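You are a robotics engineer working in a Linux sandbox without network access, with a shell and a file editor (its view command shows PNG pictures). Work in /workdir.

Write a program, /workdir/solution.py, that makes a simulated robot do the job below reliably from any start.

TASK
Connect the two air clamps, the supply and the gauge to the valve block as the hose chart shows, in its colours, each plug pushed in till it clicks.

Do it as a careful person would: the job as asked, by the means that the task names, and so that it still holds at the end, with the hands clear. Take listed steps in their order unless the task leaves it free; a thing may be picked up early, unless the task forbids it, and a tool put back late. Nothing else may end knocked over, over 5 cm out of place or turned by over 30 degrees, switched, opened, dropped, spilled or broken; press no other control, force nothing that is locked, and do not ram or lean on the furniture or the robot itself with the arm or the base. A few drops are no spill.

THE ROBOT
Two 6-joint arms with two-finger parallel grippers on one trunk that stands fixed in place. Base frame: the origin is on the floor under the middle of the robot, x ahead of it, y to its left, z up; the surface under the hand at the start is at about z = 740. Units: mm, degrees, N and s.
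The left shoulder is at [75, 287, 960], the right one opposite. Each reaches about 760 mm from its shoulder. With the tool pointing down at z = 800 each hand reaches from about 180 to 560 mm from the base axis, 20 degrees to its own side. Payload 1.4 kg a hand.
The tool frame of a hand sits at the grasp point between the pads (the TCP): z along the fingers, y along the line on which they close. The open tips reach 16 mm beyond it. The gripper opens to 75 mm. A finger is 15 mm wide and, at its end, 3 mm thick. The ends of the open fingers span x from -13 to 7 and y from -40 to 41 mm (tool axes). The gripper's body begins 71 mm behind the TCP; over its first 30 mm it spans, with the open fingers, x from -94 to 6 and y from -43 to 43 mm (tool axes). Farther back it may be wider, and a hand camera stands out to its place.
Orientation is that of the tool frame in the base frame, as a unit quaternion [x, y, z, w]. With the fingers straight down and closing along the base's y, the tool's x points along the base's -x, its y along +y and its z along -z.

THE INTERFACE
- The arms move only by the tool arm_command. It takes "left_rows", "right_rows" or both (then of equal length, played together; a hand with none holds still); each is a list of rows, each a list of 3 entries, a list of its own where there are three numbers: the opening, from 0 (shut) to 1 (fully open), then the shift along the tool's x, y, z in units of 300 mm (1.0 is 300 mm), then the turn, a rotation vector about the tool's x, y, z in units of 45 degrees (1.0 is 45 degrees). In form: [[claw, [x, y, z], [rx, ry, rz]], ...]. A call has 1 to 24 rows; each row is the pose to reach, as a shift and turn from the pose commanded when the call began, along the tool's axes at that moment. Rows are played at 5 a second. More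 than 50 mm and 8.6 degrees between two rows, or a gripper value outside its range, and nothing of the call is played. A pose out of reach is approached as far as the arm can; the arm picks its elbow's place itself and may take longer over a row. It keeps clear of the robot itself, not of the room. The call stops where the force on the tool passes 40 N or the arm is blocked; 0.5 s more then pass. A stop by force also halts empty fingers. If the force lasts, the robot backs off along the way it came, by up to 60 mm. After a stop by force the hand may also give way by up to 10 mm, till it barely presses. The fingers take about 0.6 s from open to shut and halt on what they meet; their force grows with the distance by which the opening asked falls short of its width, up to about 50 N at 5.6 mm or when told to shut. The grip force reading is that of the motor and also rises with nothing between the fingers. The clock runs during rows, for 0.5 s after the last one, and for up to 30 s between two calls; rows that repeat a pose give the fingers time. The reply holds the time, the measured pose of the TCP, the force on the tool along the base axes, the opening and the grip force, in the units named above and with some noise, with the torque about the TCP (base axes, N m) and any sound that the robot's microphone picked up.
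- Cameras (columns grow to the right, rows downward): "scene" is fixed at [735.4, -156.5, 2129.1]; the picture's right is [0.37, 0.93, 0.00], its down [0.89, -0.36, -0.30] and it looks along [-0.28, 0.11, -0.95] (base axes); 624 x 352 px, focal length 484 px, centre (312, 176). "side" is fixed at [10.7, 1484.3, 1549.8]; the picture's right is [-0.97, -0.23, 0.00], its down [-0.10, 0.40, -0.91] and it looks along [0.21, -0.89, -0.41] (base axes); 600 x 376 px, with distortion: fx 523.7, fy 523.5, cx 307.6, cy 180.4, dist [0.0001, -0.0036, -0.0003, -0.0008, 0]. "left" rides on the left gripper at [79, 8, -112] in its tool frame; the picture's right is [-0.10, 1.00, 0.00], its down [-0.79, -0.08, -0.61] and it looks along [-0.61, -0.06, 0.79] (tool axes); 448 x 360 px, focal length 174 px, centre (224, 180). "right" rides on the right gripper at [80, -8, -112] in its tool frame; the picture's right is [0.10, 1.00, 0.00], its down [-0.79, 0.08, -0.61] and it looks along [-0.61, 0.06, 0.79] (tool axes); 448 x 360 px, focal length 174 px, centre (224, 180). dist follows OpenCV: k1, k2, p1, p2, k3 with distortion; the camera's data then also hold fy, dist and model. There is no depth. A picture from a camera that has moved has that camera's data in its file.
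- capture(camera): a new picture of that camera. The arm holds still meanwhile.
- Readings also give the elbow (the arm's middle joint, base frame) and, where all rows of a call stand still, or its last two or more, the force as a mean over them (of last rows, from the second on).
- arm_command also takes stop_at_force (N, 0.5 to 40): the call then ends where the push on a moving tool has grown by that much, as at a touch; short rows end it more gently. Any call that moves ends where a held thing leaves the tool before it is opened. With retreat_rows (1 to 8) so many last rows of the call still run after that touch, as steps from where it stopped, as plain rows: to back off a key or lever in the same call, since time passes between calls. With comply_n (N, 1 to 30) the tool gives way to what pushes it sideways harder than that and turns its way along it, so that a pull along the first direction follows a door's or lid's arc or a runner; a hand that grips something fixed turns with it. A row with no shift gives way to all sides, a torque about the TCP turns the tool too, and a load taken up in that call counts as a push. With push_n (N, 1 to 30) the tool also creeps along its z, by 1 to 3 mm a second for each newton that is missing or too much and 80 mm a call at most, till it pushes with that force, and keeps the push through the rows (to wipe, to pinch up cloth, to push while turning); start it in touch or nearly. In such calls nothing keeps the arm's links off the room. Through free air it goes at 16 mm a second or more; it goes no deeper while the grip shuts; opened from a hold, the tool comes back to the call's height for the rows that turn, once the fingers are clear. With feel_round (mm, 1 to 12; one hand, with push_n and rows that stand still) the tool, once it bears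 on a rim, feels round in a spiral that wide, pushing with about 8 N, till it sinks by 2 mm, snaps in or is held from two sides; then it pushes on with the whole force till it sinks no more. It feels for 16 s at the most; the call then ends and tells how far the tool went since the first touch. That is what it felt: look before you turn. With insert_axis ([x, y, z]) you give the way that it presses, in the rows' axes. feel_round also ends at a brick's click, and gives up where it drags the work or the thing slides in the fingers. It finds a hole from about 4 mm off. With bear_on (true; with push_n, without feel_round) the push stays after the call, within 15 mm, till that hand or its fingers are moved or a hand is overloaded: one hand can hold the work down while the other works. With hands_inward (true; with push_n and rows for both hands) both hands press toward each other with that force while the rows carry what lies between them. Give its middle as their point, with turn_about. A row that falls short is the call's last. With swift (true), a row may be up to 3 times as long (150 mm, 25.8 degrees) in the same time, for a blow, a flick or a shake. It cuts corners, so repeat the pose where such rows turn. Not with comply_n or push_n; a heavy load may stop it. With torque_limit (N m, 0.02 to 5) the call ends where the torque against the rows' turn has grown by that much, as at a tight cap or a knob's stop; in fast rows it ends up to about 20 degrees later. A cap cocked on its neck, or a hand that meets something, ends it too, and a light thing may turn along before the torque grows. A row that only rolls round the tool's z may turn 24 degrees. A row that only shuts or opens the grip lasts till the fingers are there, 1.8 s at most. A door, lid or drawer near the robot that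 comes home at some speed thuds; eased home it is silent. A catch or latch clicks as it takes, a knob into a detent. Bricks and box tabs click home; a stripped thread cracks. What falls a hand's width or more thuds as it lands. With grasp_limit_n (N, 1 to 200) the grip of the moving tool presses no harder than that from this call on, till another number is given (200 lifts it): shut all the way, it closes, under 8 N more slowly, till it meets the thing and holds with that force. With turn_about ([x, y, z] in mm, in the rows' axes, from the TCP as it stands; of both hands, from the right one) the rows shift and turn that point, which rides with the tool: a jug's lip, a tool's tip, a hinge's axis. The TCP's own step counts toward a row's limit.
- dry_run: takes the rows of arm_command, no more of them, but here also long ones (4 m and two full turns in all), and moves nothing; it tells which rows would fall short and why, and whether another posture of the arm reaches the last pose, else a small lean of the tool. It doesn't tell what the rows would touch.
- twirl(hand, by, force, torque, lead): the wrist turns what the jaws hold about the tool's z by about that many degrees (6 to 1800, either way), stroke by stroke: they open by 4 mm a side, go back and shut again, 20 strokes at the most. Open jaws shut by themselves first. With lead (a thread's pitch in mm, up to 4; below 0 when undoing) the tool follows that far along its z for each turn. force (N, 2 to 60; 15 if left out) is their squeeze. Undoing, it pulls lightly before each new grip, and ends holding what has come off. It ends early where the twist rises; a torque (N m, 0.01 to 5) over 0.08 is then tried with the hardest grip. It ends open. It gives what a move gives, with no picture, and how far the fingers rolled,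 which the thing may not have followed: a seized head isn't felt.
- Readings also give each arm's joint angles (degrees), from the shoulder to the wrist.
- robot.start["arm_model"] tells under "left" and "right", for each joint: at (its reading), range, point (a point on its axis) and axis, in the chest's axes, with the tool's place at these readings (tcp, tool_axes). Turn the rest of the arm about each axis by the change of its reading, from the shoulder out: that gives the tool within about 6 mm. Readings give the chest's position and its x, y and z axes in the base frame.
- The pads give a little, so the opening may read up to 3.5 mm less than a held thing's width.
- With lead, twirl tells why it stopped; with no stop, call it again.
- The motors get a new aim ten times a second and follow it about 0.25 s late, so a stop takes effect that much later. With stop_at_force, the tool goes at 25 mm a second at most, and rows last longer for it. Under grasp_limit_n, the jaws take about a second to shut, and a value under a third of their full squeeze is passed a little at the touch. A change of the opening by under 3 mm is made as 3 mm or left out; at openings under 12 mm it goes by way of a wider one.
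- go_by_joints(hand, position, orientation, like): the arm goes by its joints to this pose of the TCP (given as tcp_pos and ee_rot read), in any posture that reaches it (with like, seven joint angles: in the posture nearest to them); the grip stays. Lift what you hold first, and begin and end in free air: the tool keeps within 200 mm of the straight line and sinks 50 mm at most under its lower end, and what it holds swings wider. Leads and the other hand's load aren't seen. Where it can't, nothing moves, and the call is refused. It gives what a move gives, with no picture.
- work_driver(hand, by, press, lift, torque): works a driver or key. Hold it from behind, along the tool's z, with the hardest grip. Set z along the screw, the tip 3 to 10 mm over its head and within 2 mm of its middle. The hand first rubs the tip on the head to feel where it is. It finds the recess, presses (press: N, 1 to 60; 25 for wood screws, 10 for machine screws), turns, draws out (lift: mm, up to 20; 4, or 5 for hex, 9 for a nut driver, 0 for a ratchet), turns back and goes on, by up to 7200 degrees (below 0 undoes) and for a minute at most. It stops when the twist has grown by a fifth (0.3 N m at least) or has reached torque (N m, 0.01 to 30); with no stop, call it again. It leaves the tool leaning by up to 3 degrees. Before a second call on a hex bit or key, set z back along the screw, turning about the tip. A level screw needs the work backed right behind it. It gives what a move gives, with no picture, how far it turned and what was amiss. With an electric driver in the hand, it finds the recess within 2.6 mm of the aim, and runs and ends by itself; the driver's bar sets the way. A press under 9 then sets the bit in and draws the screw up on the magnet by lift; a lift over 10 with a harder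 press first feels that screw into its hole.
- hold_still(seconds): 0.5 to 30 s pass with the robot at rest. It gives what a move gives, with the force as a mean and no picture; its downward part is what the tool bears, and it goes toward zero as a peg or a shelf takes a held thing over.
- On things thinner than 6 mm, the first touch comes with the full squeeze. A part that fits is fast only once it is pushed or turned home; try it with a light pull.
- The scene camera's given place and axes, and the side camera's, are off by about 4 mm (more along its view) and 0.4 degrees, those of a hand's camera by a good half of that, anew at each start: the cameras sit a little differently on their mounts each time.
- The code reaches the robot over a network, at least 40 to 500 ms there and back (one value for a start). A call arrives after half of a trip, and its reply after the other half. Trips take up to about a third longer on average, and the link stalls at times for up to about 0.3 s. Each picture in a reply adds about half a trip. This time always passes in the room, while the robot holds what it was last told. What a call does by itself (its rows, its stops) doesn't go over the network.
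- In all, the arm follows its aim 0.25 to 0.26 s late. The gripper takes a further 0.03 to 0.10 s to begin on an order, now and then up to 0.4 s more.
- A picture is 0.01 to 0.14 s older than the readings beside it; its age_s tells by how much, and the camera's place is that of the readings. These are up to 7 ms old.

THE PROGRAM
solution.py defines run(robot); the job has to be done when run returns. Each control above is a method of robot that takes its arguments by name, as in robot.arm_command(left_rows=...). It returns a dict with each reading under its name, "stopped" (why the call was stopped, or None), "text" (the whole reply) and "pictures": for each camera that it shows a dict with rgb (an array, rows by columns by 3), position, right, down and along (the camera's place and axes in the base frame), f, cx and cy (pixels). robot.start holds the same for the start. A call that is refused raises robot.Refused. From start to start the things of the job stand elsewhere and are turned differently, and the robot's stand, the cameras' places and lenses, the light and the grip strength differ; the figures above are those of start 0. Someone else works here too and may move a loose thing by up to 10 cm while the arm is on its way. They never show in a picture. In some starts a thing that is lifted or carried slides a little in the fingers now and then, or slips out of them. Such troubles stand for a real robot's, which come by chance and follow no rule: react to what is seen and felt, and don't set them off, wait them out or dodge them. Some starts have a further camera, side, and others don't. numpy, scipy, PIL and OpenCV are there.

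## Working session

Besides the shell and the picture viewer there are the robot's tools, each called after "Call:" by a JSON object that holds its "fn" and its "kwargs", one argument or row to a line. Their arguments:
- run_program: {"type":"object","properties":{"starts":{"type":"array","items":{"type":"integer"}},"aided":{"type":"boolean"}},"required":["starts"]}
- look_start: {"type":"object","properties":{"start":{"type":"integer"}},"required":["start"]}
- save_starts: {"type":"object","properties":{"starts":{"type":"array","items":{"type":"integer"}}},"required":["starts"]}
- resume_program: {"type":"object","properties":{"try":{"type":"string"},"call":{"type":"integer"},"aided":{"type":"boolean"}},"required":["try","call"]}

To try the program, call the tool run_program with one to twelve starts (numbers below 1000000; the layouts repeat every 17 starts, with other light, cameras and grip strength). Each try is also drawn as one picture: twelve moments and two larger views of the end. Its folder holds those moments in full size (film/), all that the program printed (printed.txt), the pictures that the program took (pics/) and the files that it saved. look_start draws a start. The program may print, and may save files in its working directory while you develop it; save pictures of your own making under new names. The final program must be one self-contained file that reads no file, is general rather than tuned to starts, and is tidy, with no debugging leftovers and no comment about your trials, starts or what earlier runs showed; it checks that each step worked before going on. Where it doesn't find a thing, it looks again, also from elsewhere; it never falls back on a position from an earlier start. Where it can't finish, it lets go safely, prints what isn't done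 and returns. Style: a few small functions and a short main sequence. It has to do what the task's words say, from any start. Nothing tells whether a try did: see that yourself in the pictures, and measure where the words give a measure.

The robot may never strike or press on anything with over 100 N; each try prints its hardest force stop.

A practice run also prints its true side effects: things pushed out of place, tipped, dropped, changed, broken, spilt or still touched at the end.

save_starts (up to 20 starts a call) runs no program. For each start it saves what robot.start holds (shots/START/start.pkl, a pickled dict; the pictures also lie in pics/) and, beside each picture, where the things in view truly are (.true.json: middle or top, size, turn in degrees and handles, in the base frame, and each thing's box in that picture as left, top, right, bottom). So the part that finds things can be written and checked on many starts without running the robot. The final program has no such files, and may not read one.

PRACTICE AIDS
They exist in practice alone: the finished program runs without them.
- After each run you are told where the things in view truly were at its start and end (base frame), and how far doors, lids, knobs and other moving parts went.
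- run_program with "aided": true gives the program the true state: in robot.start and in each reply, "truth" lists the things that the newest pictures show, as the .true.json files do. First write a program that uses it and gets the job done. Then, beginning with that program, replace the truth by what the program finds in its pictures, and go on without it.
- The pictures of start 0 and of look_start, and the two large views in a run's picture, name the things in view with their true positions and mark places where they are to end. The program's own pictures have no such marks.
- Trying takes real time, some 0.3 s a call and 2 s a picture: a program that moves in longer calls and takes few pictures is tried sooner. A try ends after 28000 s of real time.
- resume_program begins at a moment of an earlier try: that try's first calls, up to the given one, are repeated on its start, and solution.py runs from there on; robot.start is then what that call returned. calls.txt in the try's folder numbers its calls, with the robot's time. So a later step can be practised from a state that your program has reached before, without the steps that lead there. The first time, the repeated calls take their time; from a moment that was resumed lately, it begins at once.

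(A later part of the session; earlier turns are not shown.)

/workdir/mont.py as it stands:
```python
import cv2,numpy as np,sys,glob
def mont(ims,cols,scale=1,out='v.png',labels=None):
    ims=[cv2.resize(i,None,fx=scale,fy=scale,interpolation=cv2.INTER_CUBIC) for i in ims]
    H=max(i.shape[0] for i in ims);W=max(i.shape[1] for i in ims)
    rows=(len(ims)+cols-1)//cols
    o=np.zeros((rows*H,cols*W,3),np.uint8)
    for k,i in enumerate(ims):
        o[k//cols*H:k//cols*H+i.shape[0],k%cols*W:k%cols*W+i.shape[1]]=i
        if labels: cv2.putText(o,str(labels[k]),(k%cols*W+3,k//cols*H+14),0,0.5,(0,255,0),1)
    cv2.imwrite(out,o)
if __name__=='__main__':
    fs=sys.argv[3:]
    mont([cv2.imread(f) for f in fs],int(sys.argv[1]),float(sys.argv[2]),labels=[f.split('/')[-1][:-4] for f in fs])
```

```bash
cd /workdir; ls runs/068_start428 runs/068_start428/film; wc -c runs/068*/printed.txt; cat m85.py; cat > t36.py <<'E'
import glob,cv2,numpy as np,re
from mont import mont
ims=[];lab=[]
for d in sorted(glob.glob('runs/068*')):
    f=sorted(glob.glob(d+'/pics/*right.png'),key=lambda s:int(re.search(r'(\d+)_right',s)[1]))
    im=cv2.imread(f[-2]);ims.append(cv2.resize((255*(im[::-1,::-1]/255.)**.8).astype(np.uint8),None,fx=1.05,fy=1.05));lab.append(d[-3:])
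mont(ims,4,labels=lab)
E
python3 t36.py
```

```text
runs/068_start428:
calls.txt
film
film.png
pics
printed.txt
solution.py

runs/068_start428/film:
00_0s.png
01_52s.png
02_106s.png
03_196s.png
04_302s.png
05_463s.png
06_684s.png
07_848s.png
08_1050s.png
09_1362s.png
10_1681s.png
11_2020s.png
0 runs/068_start415/printed.txt
0 runs/068_start416/printed.txt
0 runs/068_start417/printed.txt
0 runs/068_start418/printed.txt
0 runs/068_start419/printed.txt
0 runs/068_start420/printed.txt
0 runs/068_start421/printed.txt
0 runs/068_start422/printed.txt
0 runs/068_start423/printed.txt
0 runs/068_start424/printed.txt
0 runs/068_start426/printed.txt
0 runs/068_start428/printed.txt
0 total
import sys,glob
from PIL import Image, ImageDraw
run=sys.argv[1]; cols=int(sys.argv[2]); sc=float(sys.argv[3]); ns=sys.argv[4:]
ims=[]
for n in ns:
    f=glob.glob(f'runs/{run}/pics/{int(n):03d}_*.png')[0]
    im=Image.open(f).convert('RGB'); im=im.resize((int(im.width*sc),int(im.height*sc)),Image.LANCZOS)
    ImageDraw.Draw(im).text((4,4),f.split('/')[-1],fill=(255,255,0)); ims.append(im)
w,h=ims[0].size; rows=(len(ims)+cols-1)//cols
M=Image.new('RGB',(w*cols,h*rows))
for k,im in enumerate(ims): M.paste(im,(k%cols*w,k//cols*h))
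M.save('v.png')
```

View /workdir/v.png

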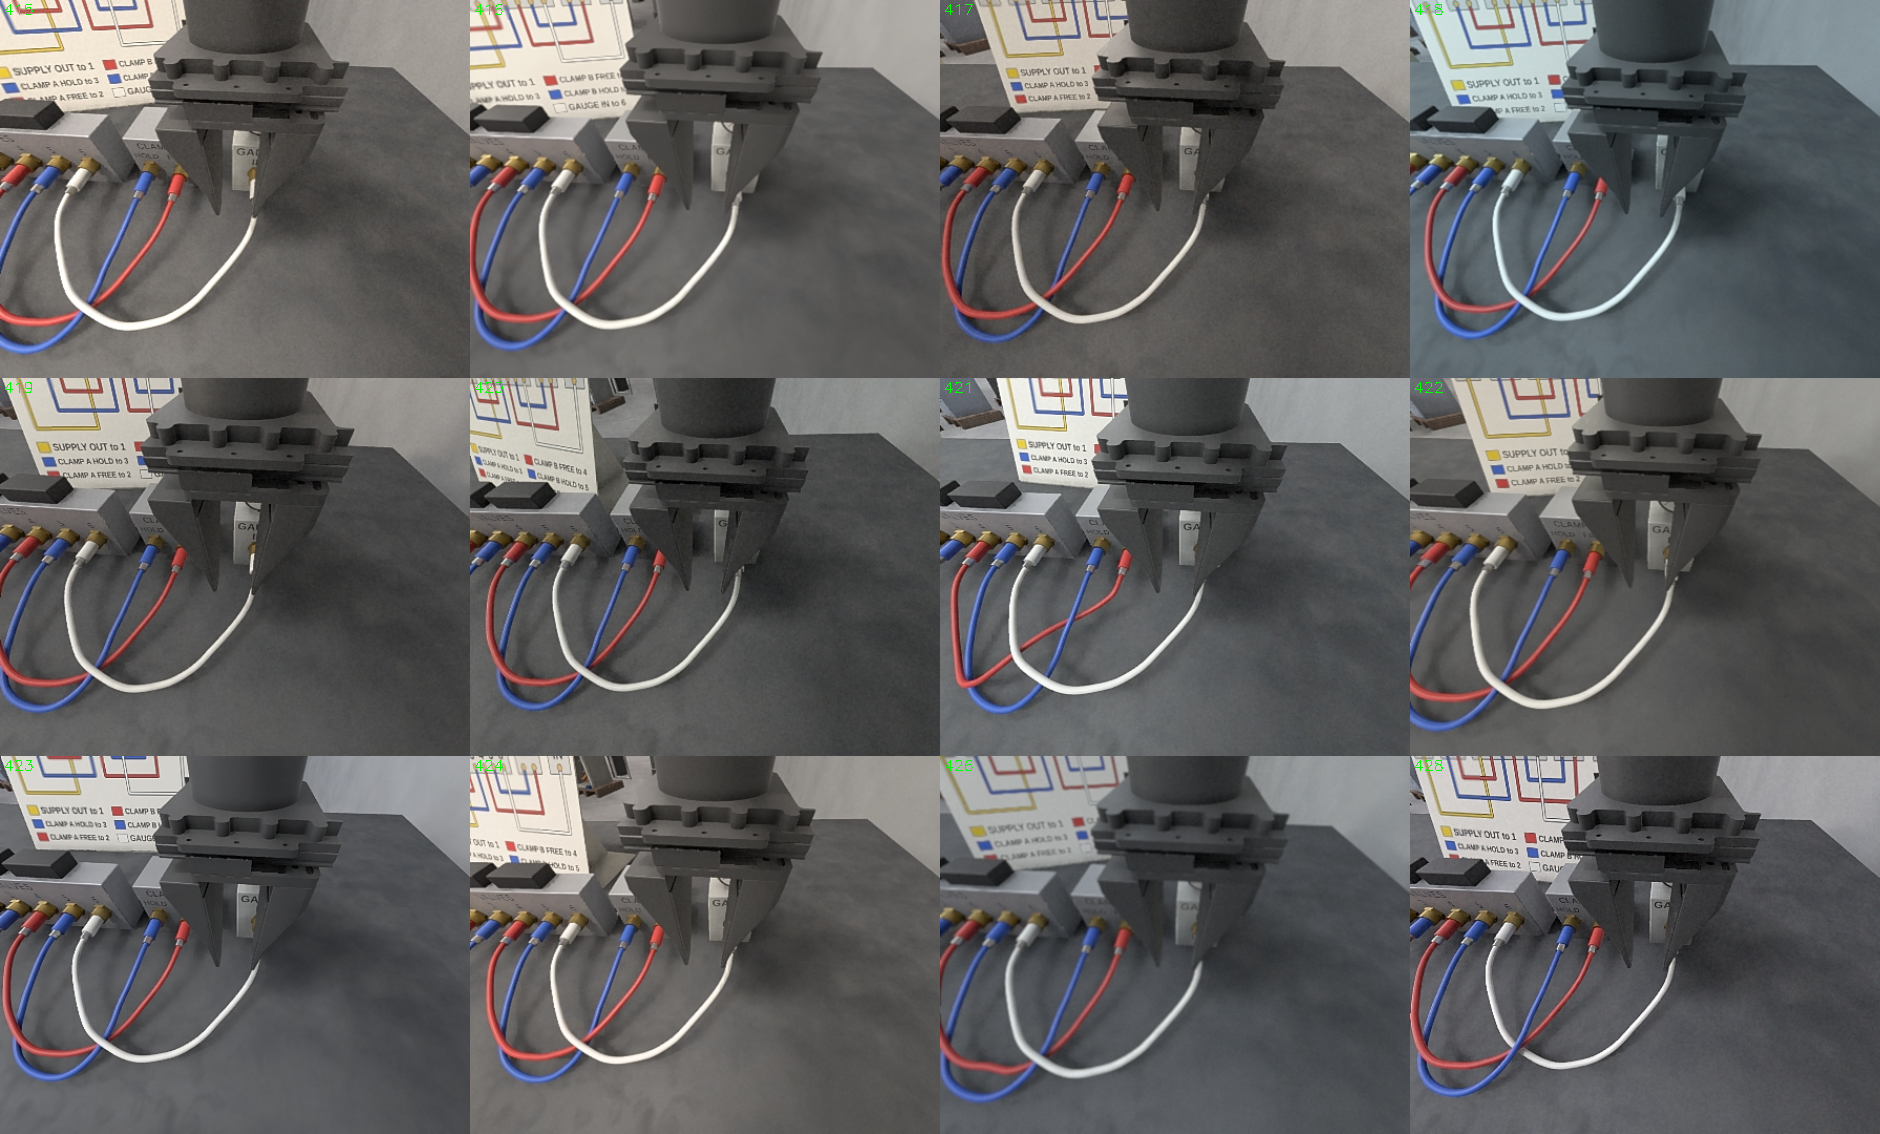

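View /workdir/runs/068_start428/film.png

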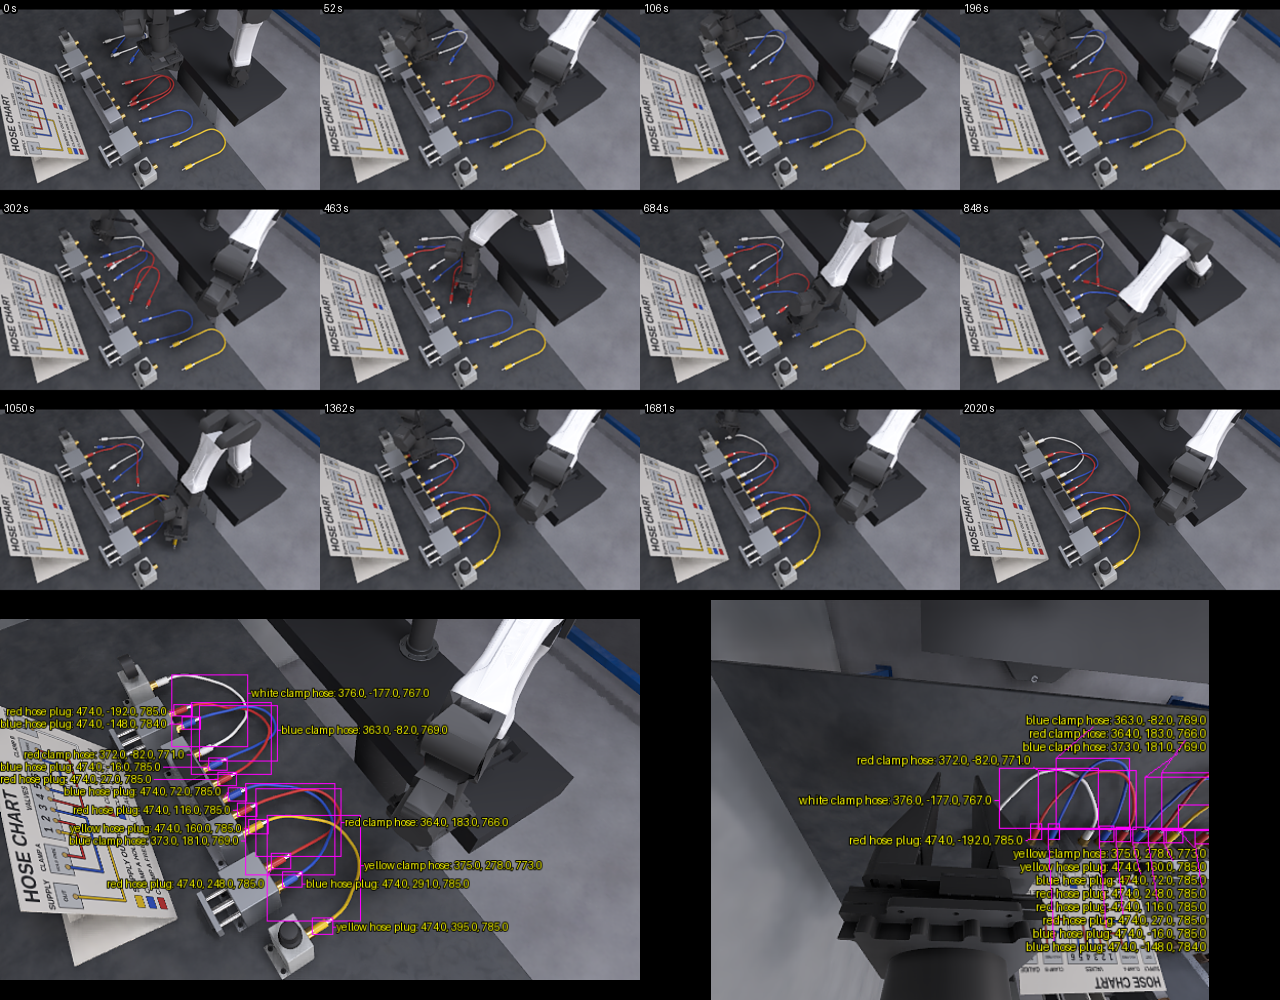

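```bash
cd /workdir && sed -i 's/f\[-2\]/f[-1]/; s/im\[::-1,::-1\]/im[::-1,::-1][90:270,224:]/; s/fx=1.05,fy=1.05/fx=2,fy=2/' t36.py && python3 t36.py && cp v.png v_gauge.png
ls runs/068_start428/pics | grep png | wc -l; grep -c capture runs/068_start428/calls.txt; grep capture runs/068_start428/calls.txt | awk '{printf "%d:%d ", NR, $2}' | fold -w 200 | tail -6; ls runs/068_start428/pics | head -8
```

```text
192
188
62:480 63:483 64:486 65:504 66:516 67:527 68:530 69:533 70:548 71:558 72:569 73:589 74:592 75:595 76:608 77:618 78:629 79:649 80:670 81:678 82:685 83:709 84:730 85:754 86:785 87:788 88:790 89:804 90:8
14 91:825 92:845 93:848 94:851 95:864 96:879 97:891 98:899 99:931 100:934 101:937 102:950 103:960 104:973 105:993 106:1024 107:1027 108:1030 109:1042 110:1051 111:1063 112:1085 113:1088 114:1091 115:1
100 116:1103 117:1106 118:1119 119:1129 120:1141 121:1148 122:1181 123:1184 124:1187 125:1200 126:1210 127:1221 128:1242 129:1263 130:1266 131:1269 132:1281 133:1296 134:1308 135:1316 136:1323 137:135
2 138:1356 139:1359 140:1370 141:1383 142:1394 143:1414 144:1418 145:1421 146:1432 147:1442 148:1454 149:1506 150:1514 151:1538 152:1545 153:1565 154:1573 155:1600 156:1603 157:1606 158:1620 159:1645 
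160:1648 161:1651 162:1662 163:1671 164:1682 165:1690 166:1697 167:1705 168:1725 169:1732 170:1754 171:1761 172:1815 173:1870 174:1877 175:1901 176:1909 177:1926 178:1929 179:1932 180:1942 181:1955 18
2:1966 183:1998 184:2001 185:2004 186:2010 187:2013 188:2016 000_left.json
000_left.png
000_right.json
000_right.png
000_scene.json
000_scene.png
000_side.json
000_side.png
```

View /workdir/v_gauge.png

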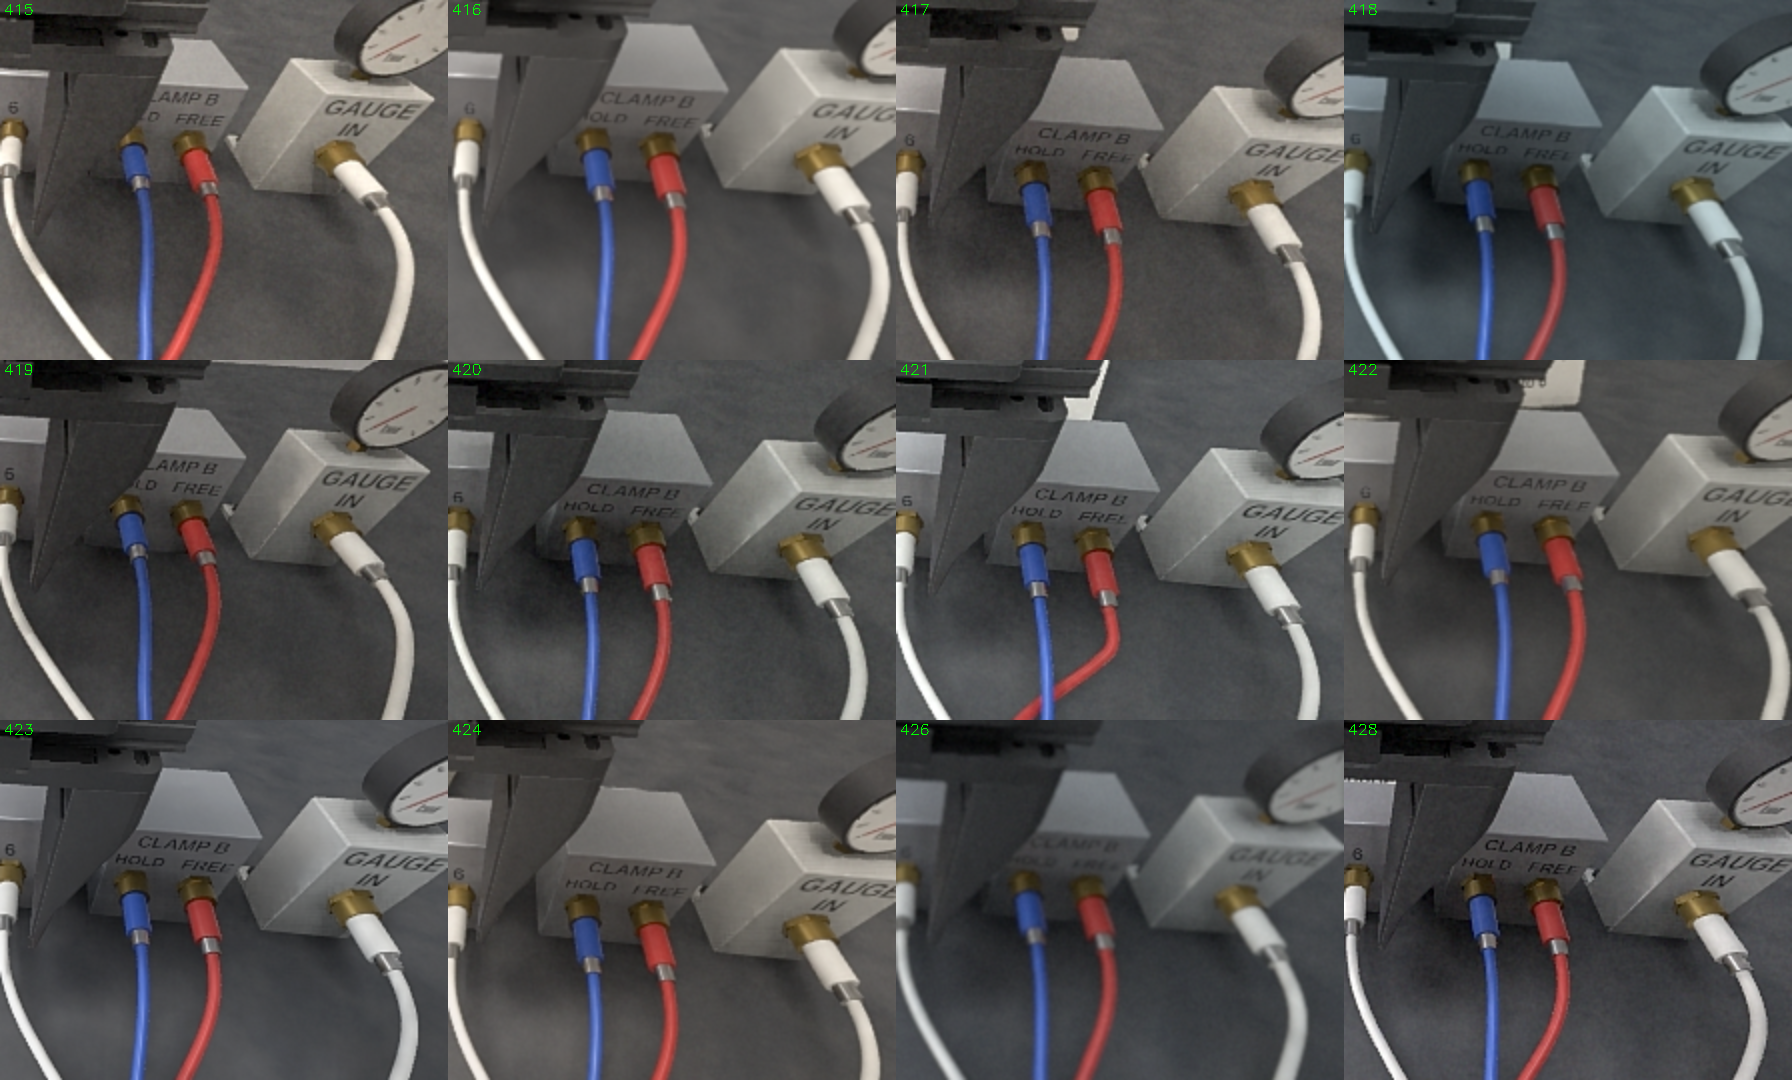

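```bash
cd /workdir && cmp solution.py runs/068_start428/solution.py && cmp solution.py final_v3.py && echo same; python3 m85.py 068_start428 4 1.0 147 148 150 152 154 156 163 164 168 172 176 182 && python3 -c "
from PIL import Image;Image.open('v.png').rotate(180).save('v.png')"; grep -hE "left the tool|thud" runs/067*/dbg.txt | sed -E 's/.*(left the tool|thud).*/\1/' | sort | uniq -c
```

```text
same
      1 left the toolTraceback (most recent call last):
  File "/workdir/m85.py", line 6, in <module>
    f=glob.glob(f'runs/{run}/pics/{int(n):03d}_*.png')[0]
      ~~~~~~~~~~~~~~~~~~~~~~~~~~~~~~~~~~~~~~~~~~~~~~~~^^^
IndexError: list index out of range
```

View /workdir/v.png

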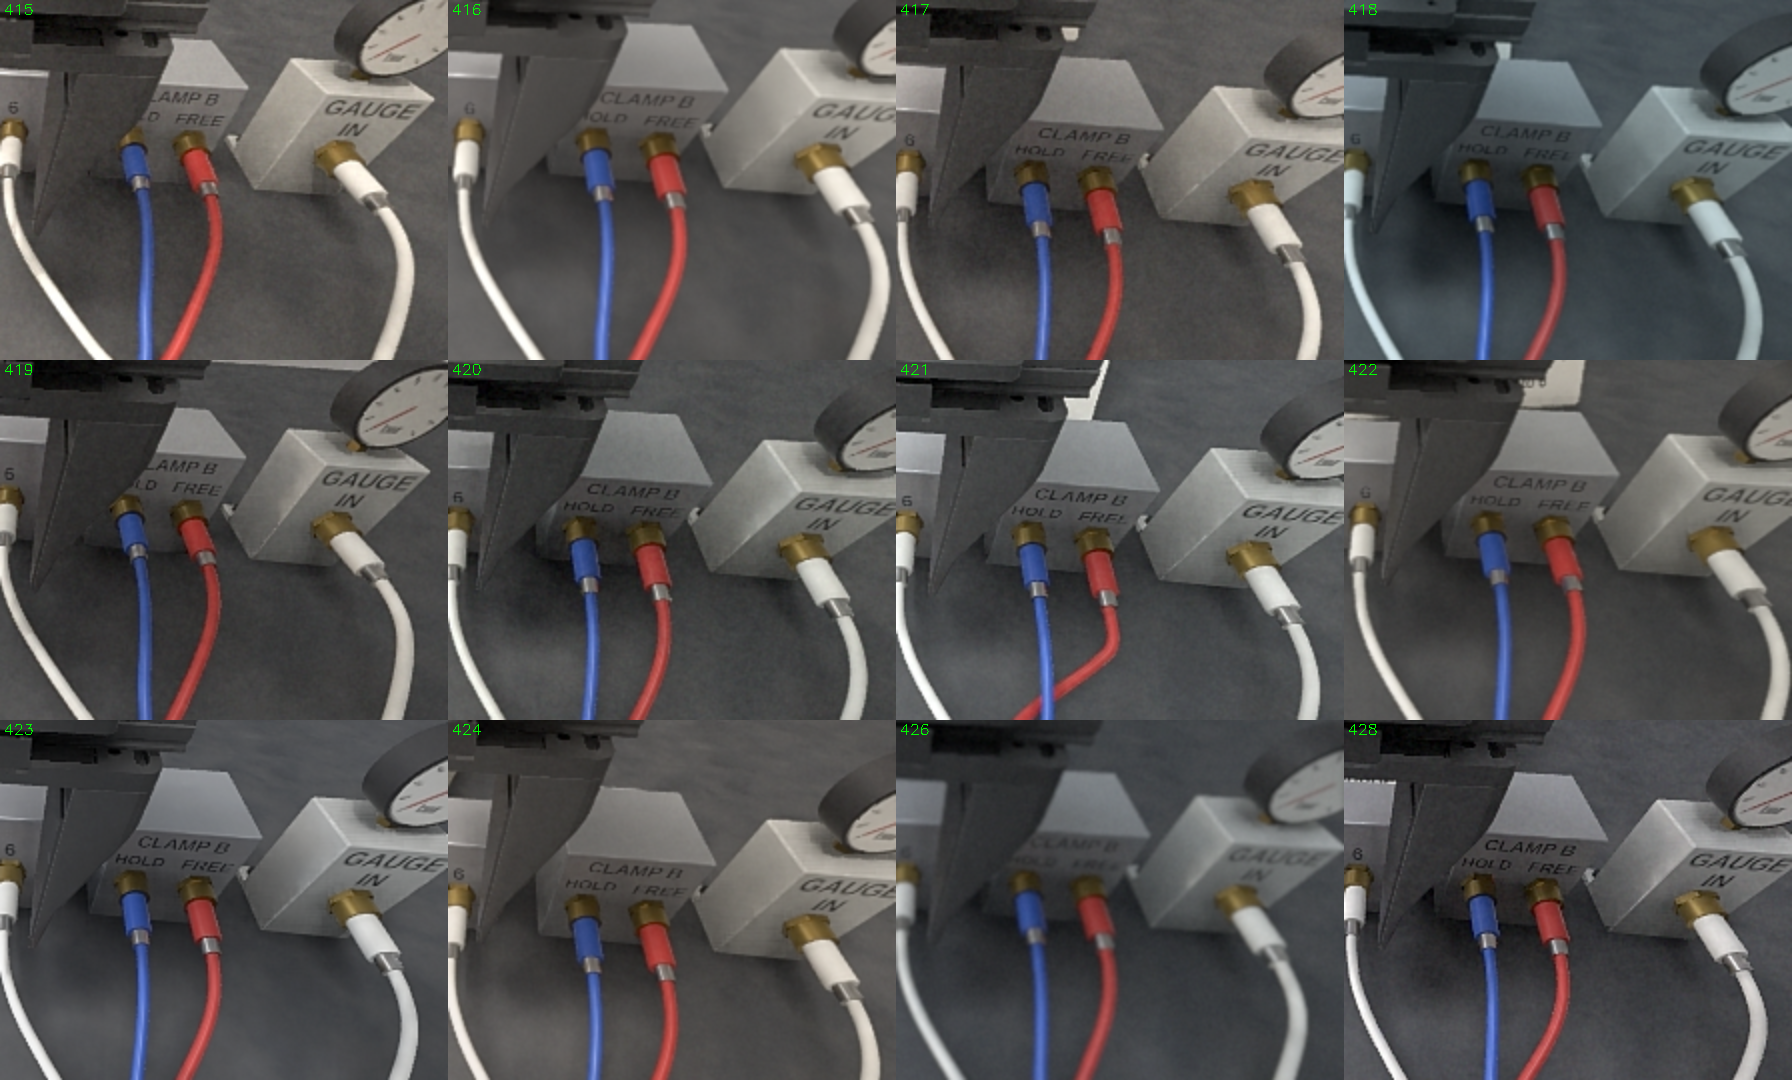

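```bash
cd /workdir && python3 - <<'E'
import glob,re,cv2,numpy as np
from mont import mont
f=sorted((p for p in glob.glob('runs/068_start428/pics/*.png') if '/000_' not in p),key=lambda s:int(re.search(r'pics/(\d+)_',s)[1]))
ks=[147,148,150,152,154,156,163,164,168,172,176,182]
mont([np.ascontiguousarray((255*(cv2.imread(f[k-1])[::-1,::-1]/255.)**.8).astype(np.uint8)) for k in ks],4,labels=[f[k-1].split('/')[-1] for k in ks])
E
```

```text
(no output)
```

View /workdir/v.png

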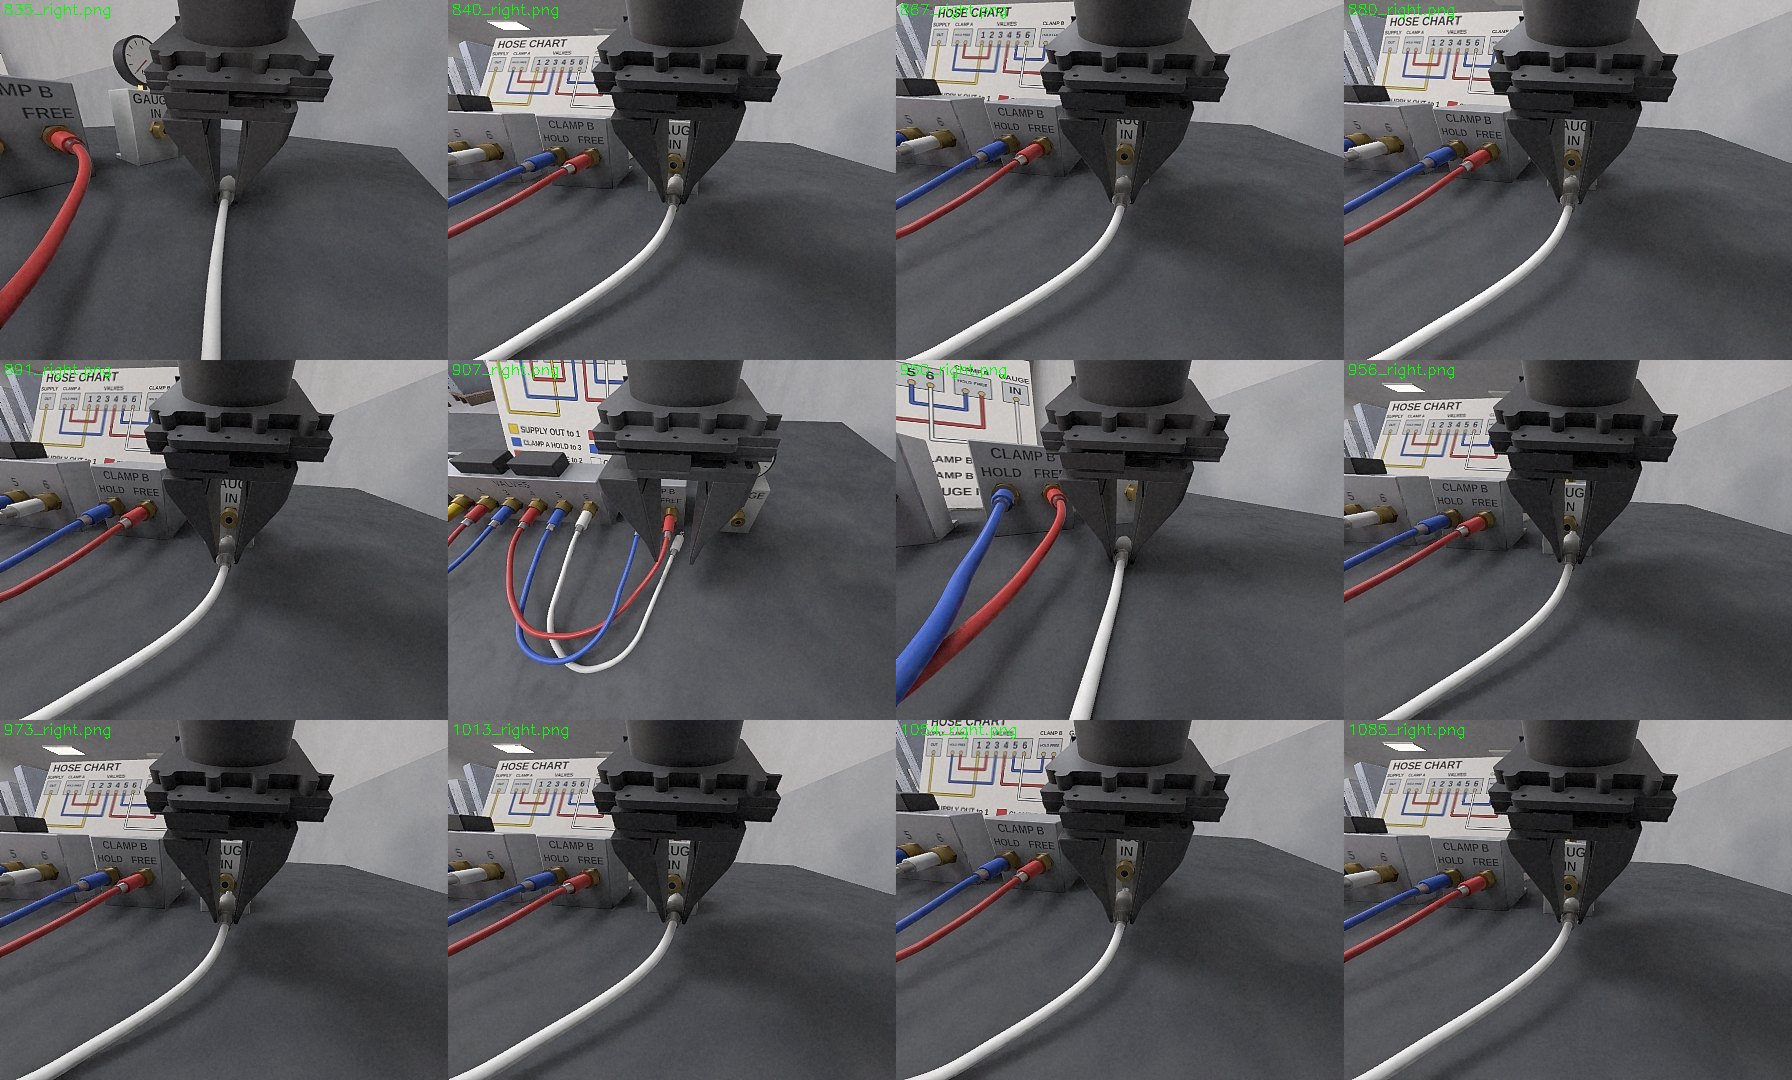

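```bash
cd /workdir; cmp solution.py final_v3.py && echo same; python3 -m py_compile solution.py && echo compiles; wc -l solution.py; grep -n "open(\|pickle\|imwrite\|np.save\|np.load\|truth" solution.py; ls -d */ | head -40; ls -dt runs/* tries/* 2>/dev/null | head
```

```text
same
compiles
1262 solution.py
__pycache__/
pics/
runs/
shots/
src/
src_v0/
src_v1/
src_v10/
src_v11/
src_v12/
src_v13/
src_v14/
src_v15/
src_v2/
src_v3/
src_v4/
src_v5/
src_v6/
src_v7/
src_v8/
src_v9/
start0/
runs/068_start428
runs/068_start426
runs/068_start422
runs/068_start421
runs/068_start418
runs/068_start424
runs/068_start416
runs/068_start420
runs/068_start419
runs/068_start423
```

```bash
cd /workdir; find . -maxdepth 3 -type d -path '*068*' | head -40
```

```text
./runs/068_start419
./runs/068_start419/film
./runs/068_start419/pics
./runs/068_start422
./runs/068_start422/film
./runs/068_start422/pics
./runs/068_start423
./runs/068_start423/film
./runs/068_start423/pics
./runs/068_start420
./runs/068_start420/film
./runs/068_start420/pics
./runs/068_start426
./runs/068_start426/film
./runs/068_start426/pics
./runs/068_start421
./runs/068_start421/film
./runs/068_start421/pics
./runs/068_start417
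./runs/068_start417/film
./runs/068_start417/pics
./runs/068_start418
./runs/068_start418/film
./runs/068_start418/pics
./runs/068_start424
./runs/068_start424/film
./runs/068_start424/pics
./runs/068_start428
./runs/068_start428/film
./runs/068_start428/pics
./runs/068_start415
./runs/068_start415/film
./runs/068_start415/pics
./runs/068_start416
./runs/068_start416/film
./runs/068_start416/pics
```

```bash
cd /workdir/runs; ls 068_start418; for d in 068_start*; do echo "== $d: printed: [$(head -c 300 $d/printed.txt)]"; grep -ci "stopped\|force stop" $d/calls.txt; done; head -5 068_start418/calls.txt; grep -i "stop" 068_start418/calls.txt | grep -vi "stop_at_force" | head
```

```text
calls.txt
film
film.png
pics
printed.txt
solution.py
== 068_start415: printed: []
0
== 068_start416: printed: []
0
== 068_start417: printed: []
0
== 068_start418: printed: []
0
== 068_start419: printed: []
0
== 068_start420: printed: []
0
== 068_start421: printed: []
0
== 068_start422: printed: []
0
== 068_start423: printed: []
0
== 068_start424: printed: []
0
== 068_start426: printed: []
0
== 068_start428: printed: []
0
1 2.4 s arm_command
2 4.4 s arm_command
3 4.5 s capture
4 7.0 s arm_command
5 7.2 s capture
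```

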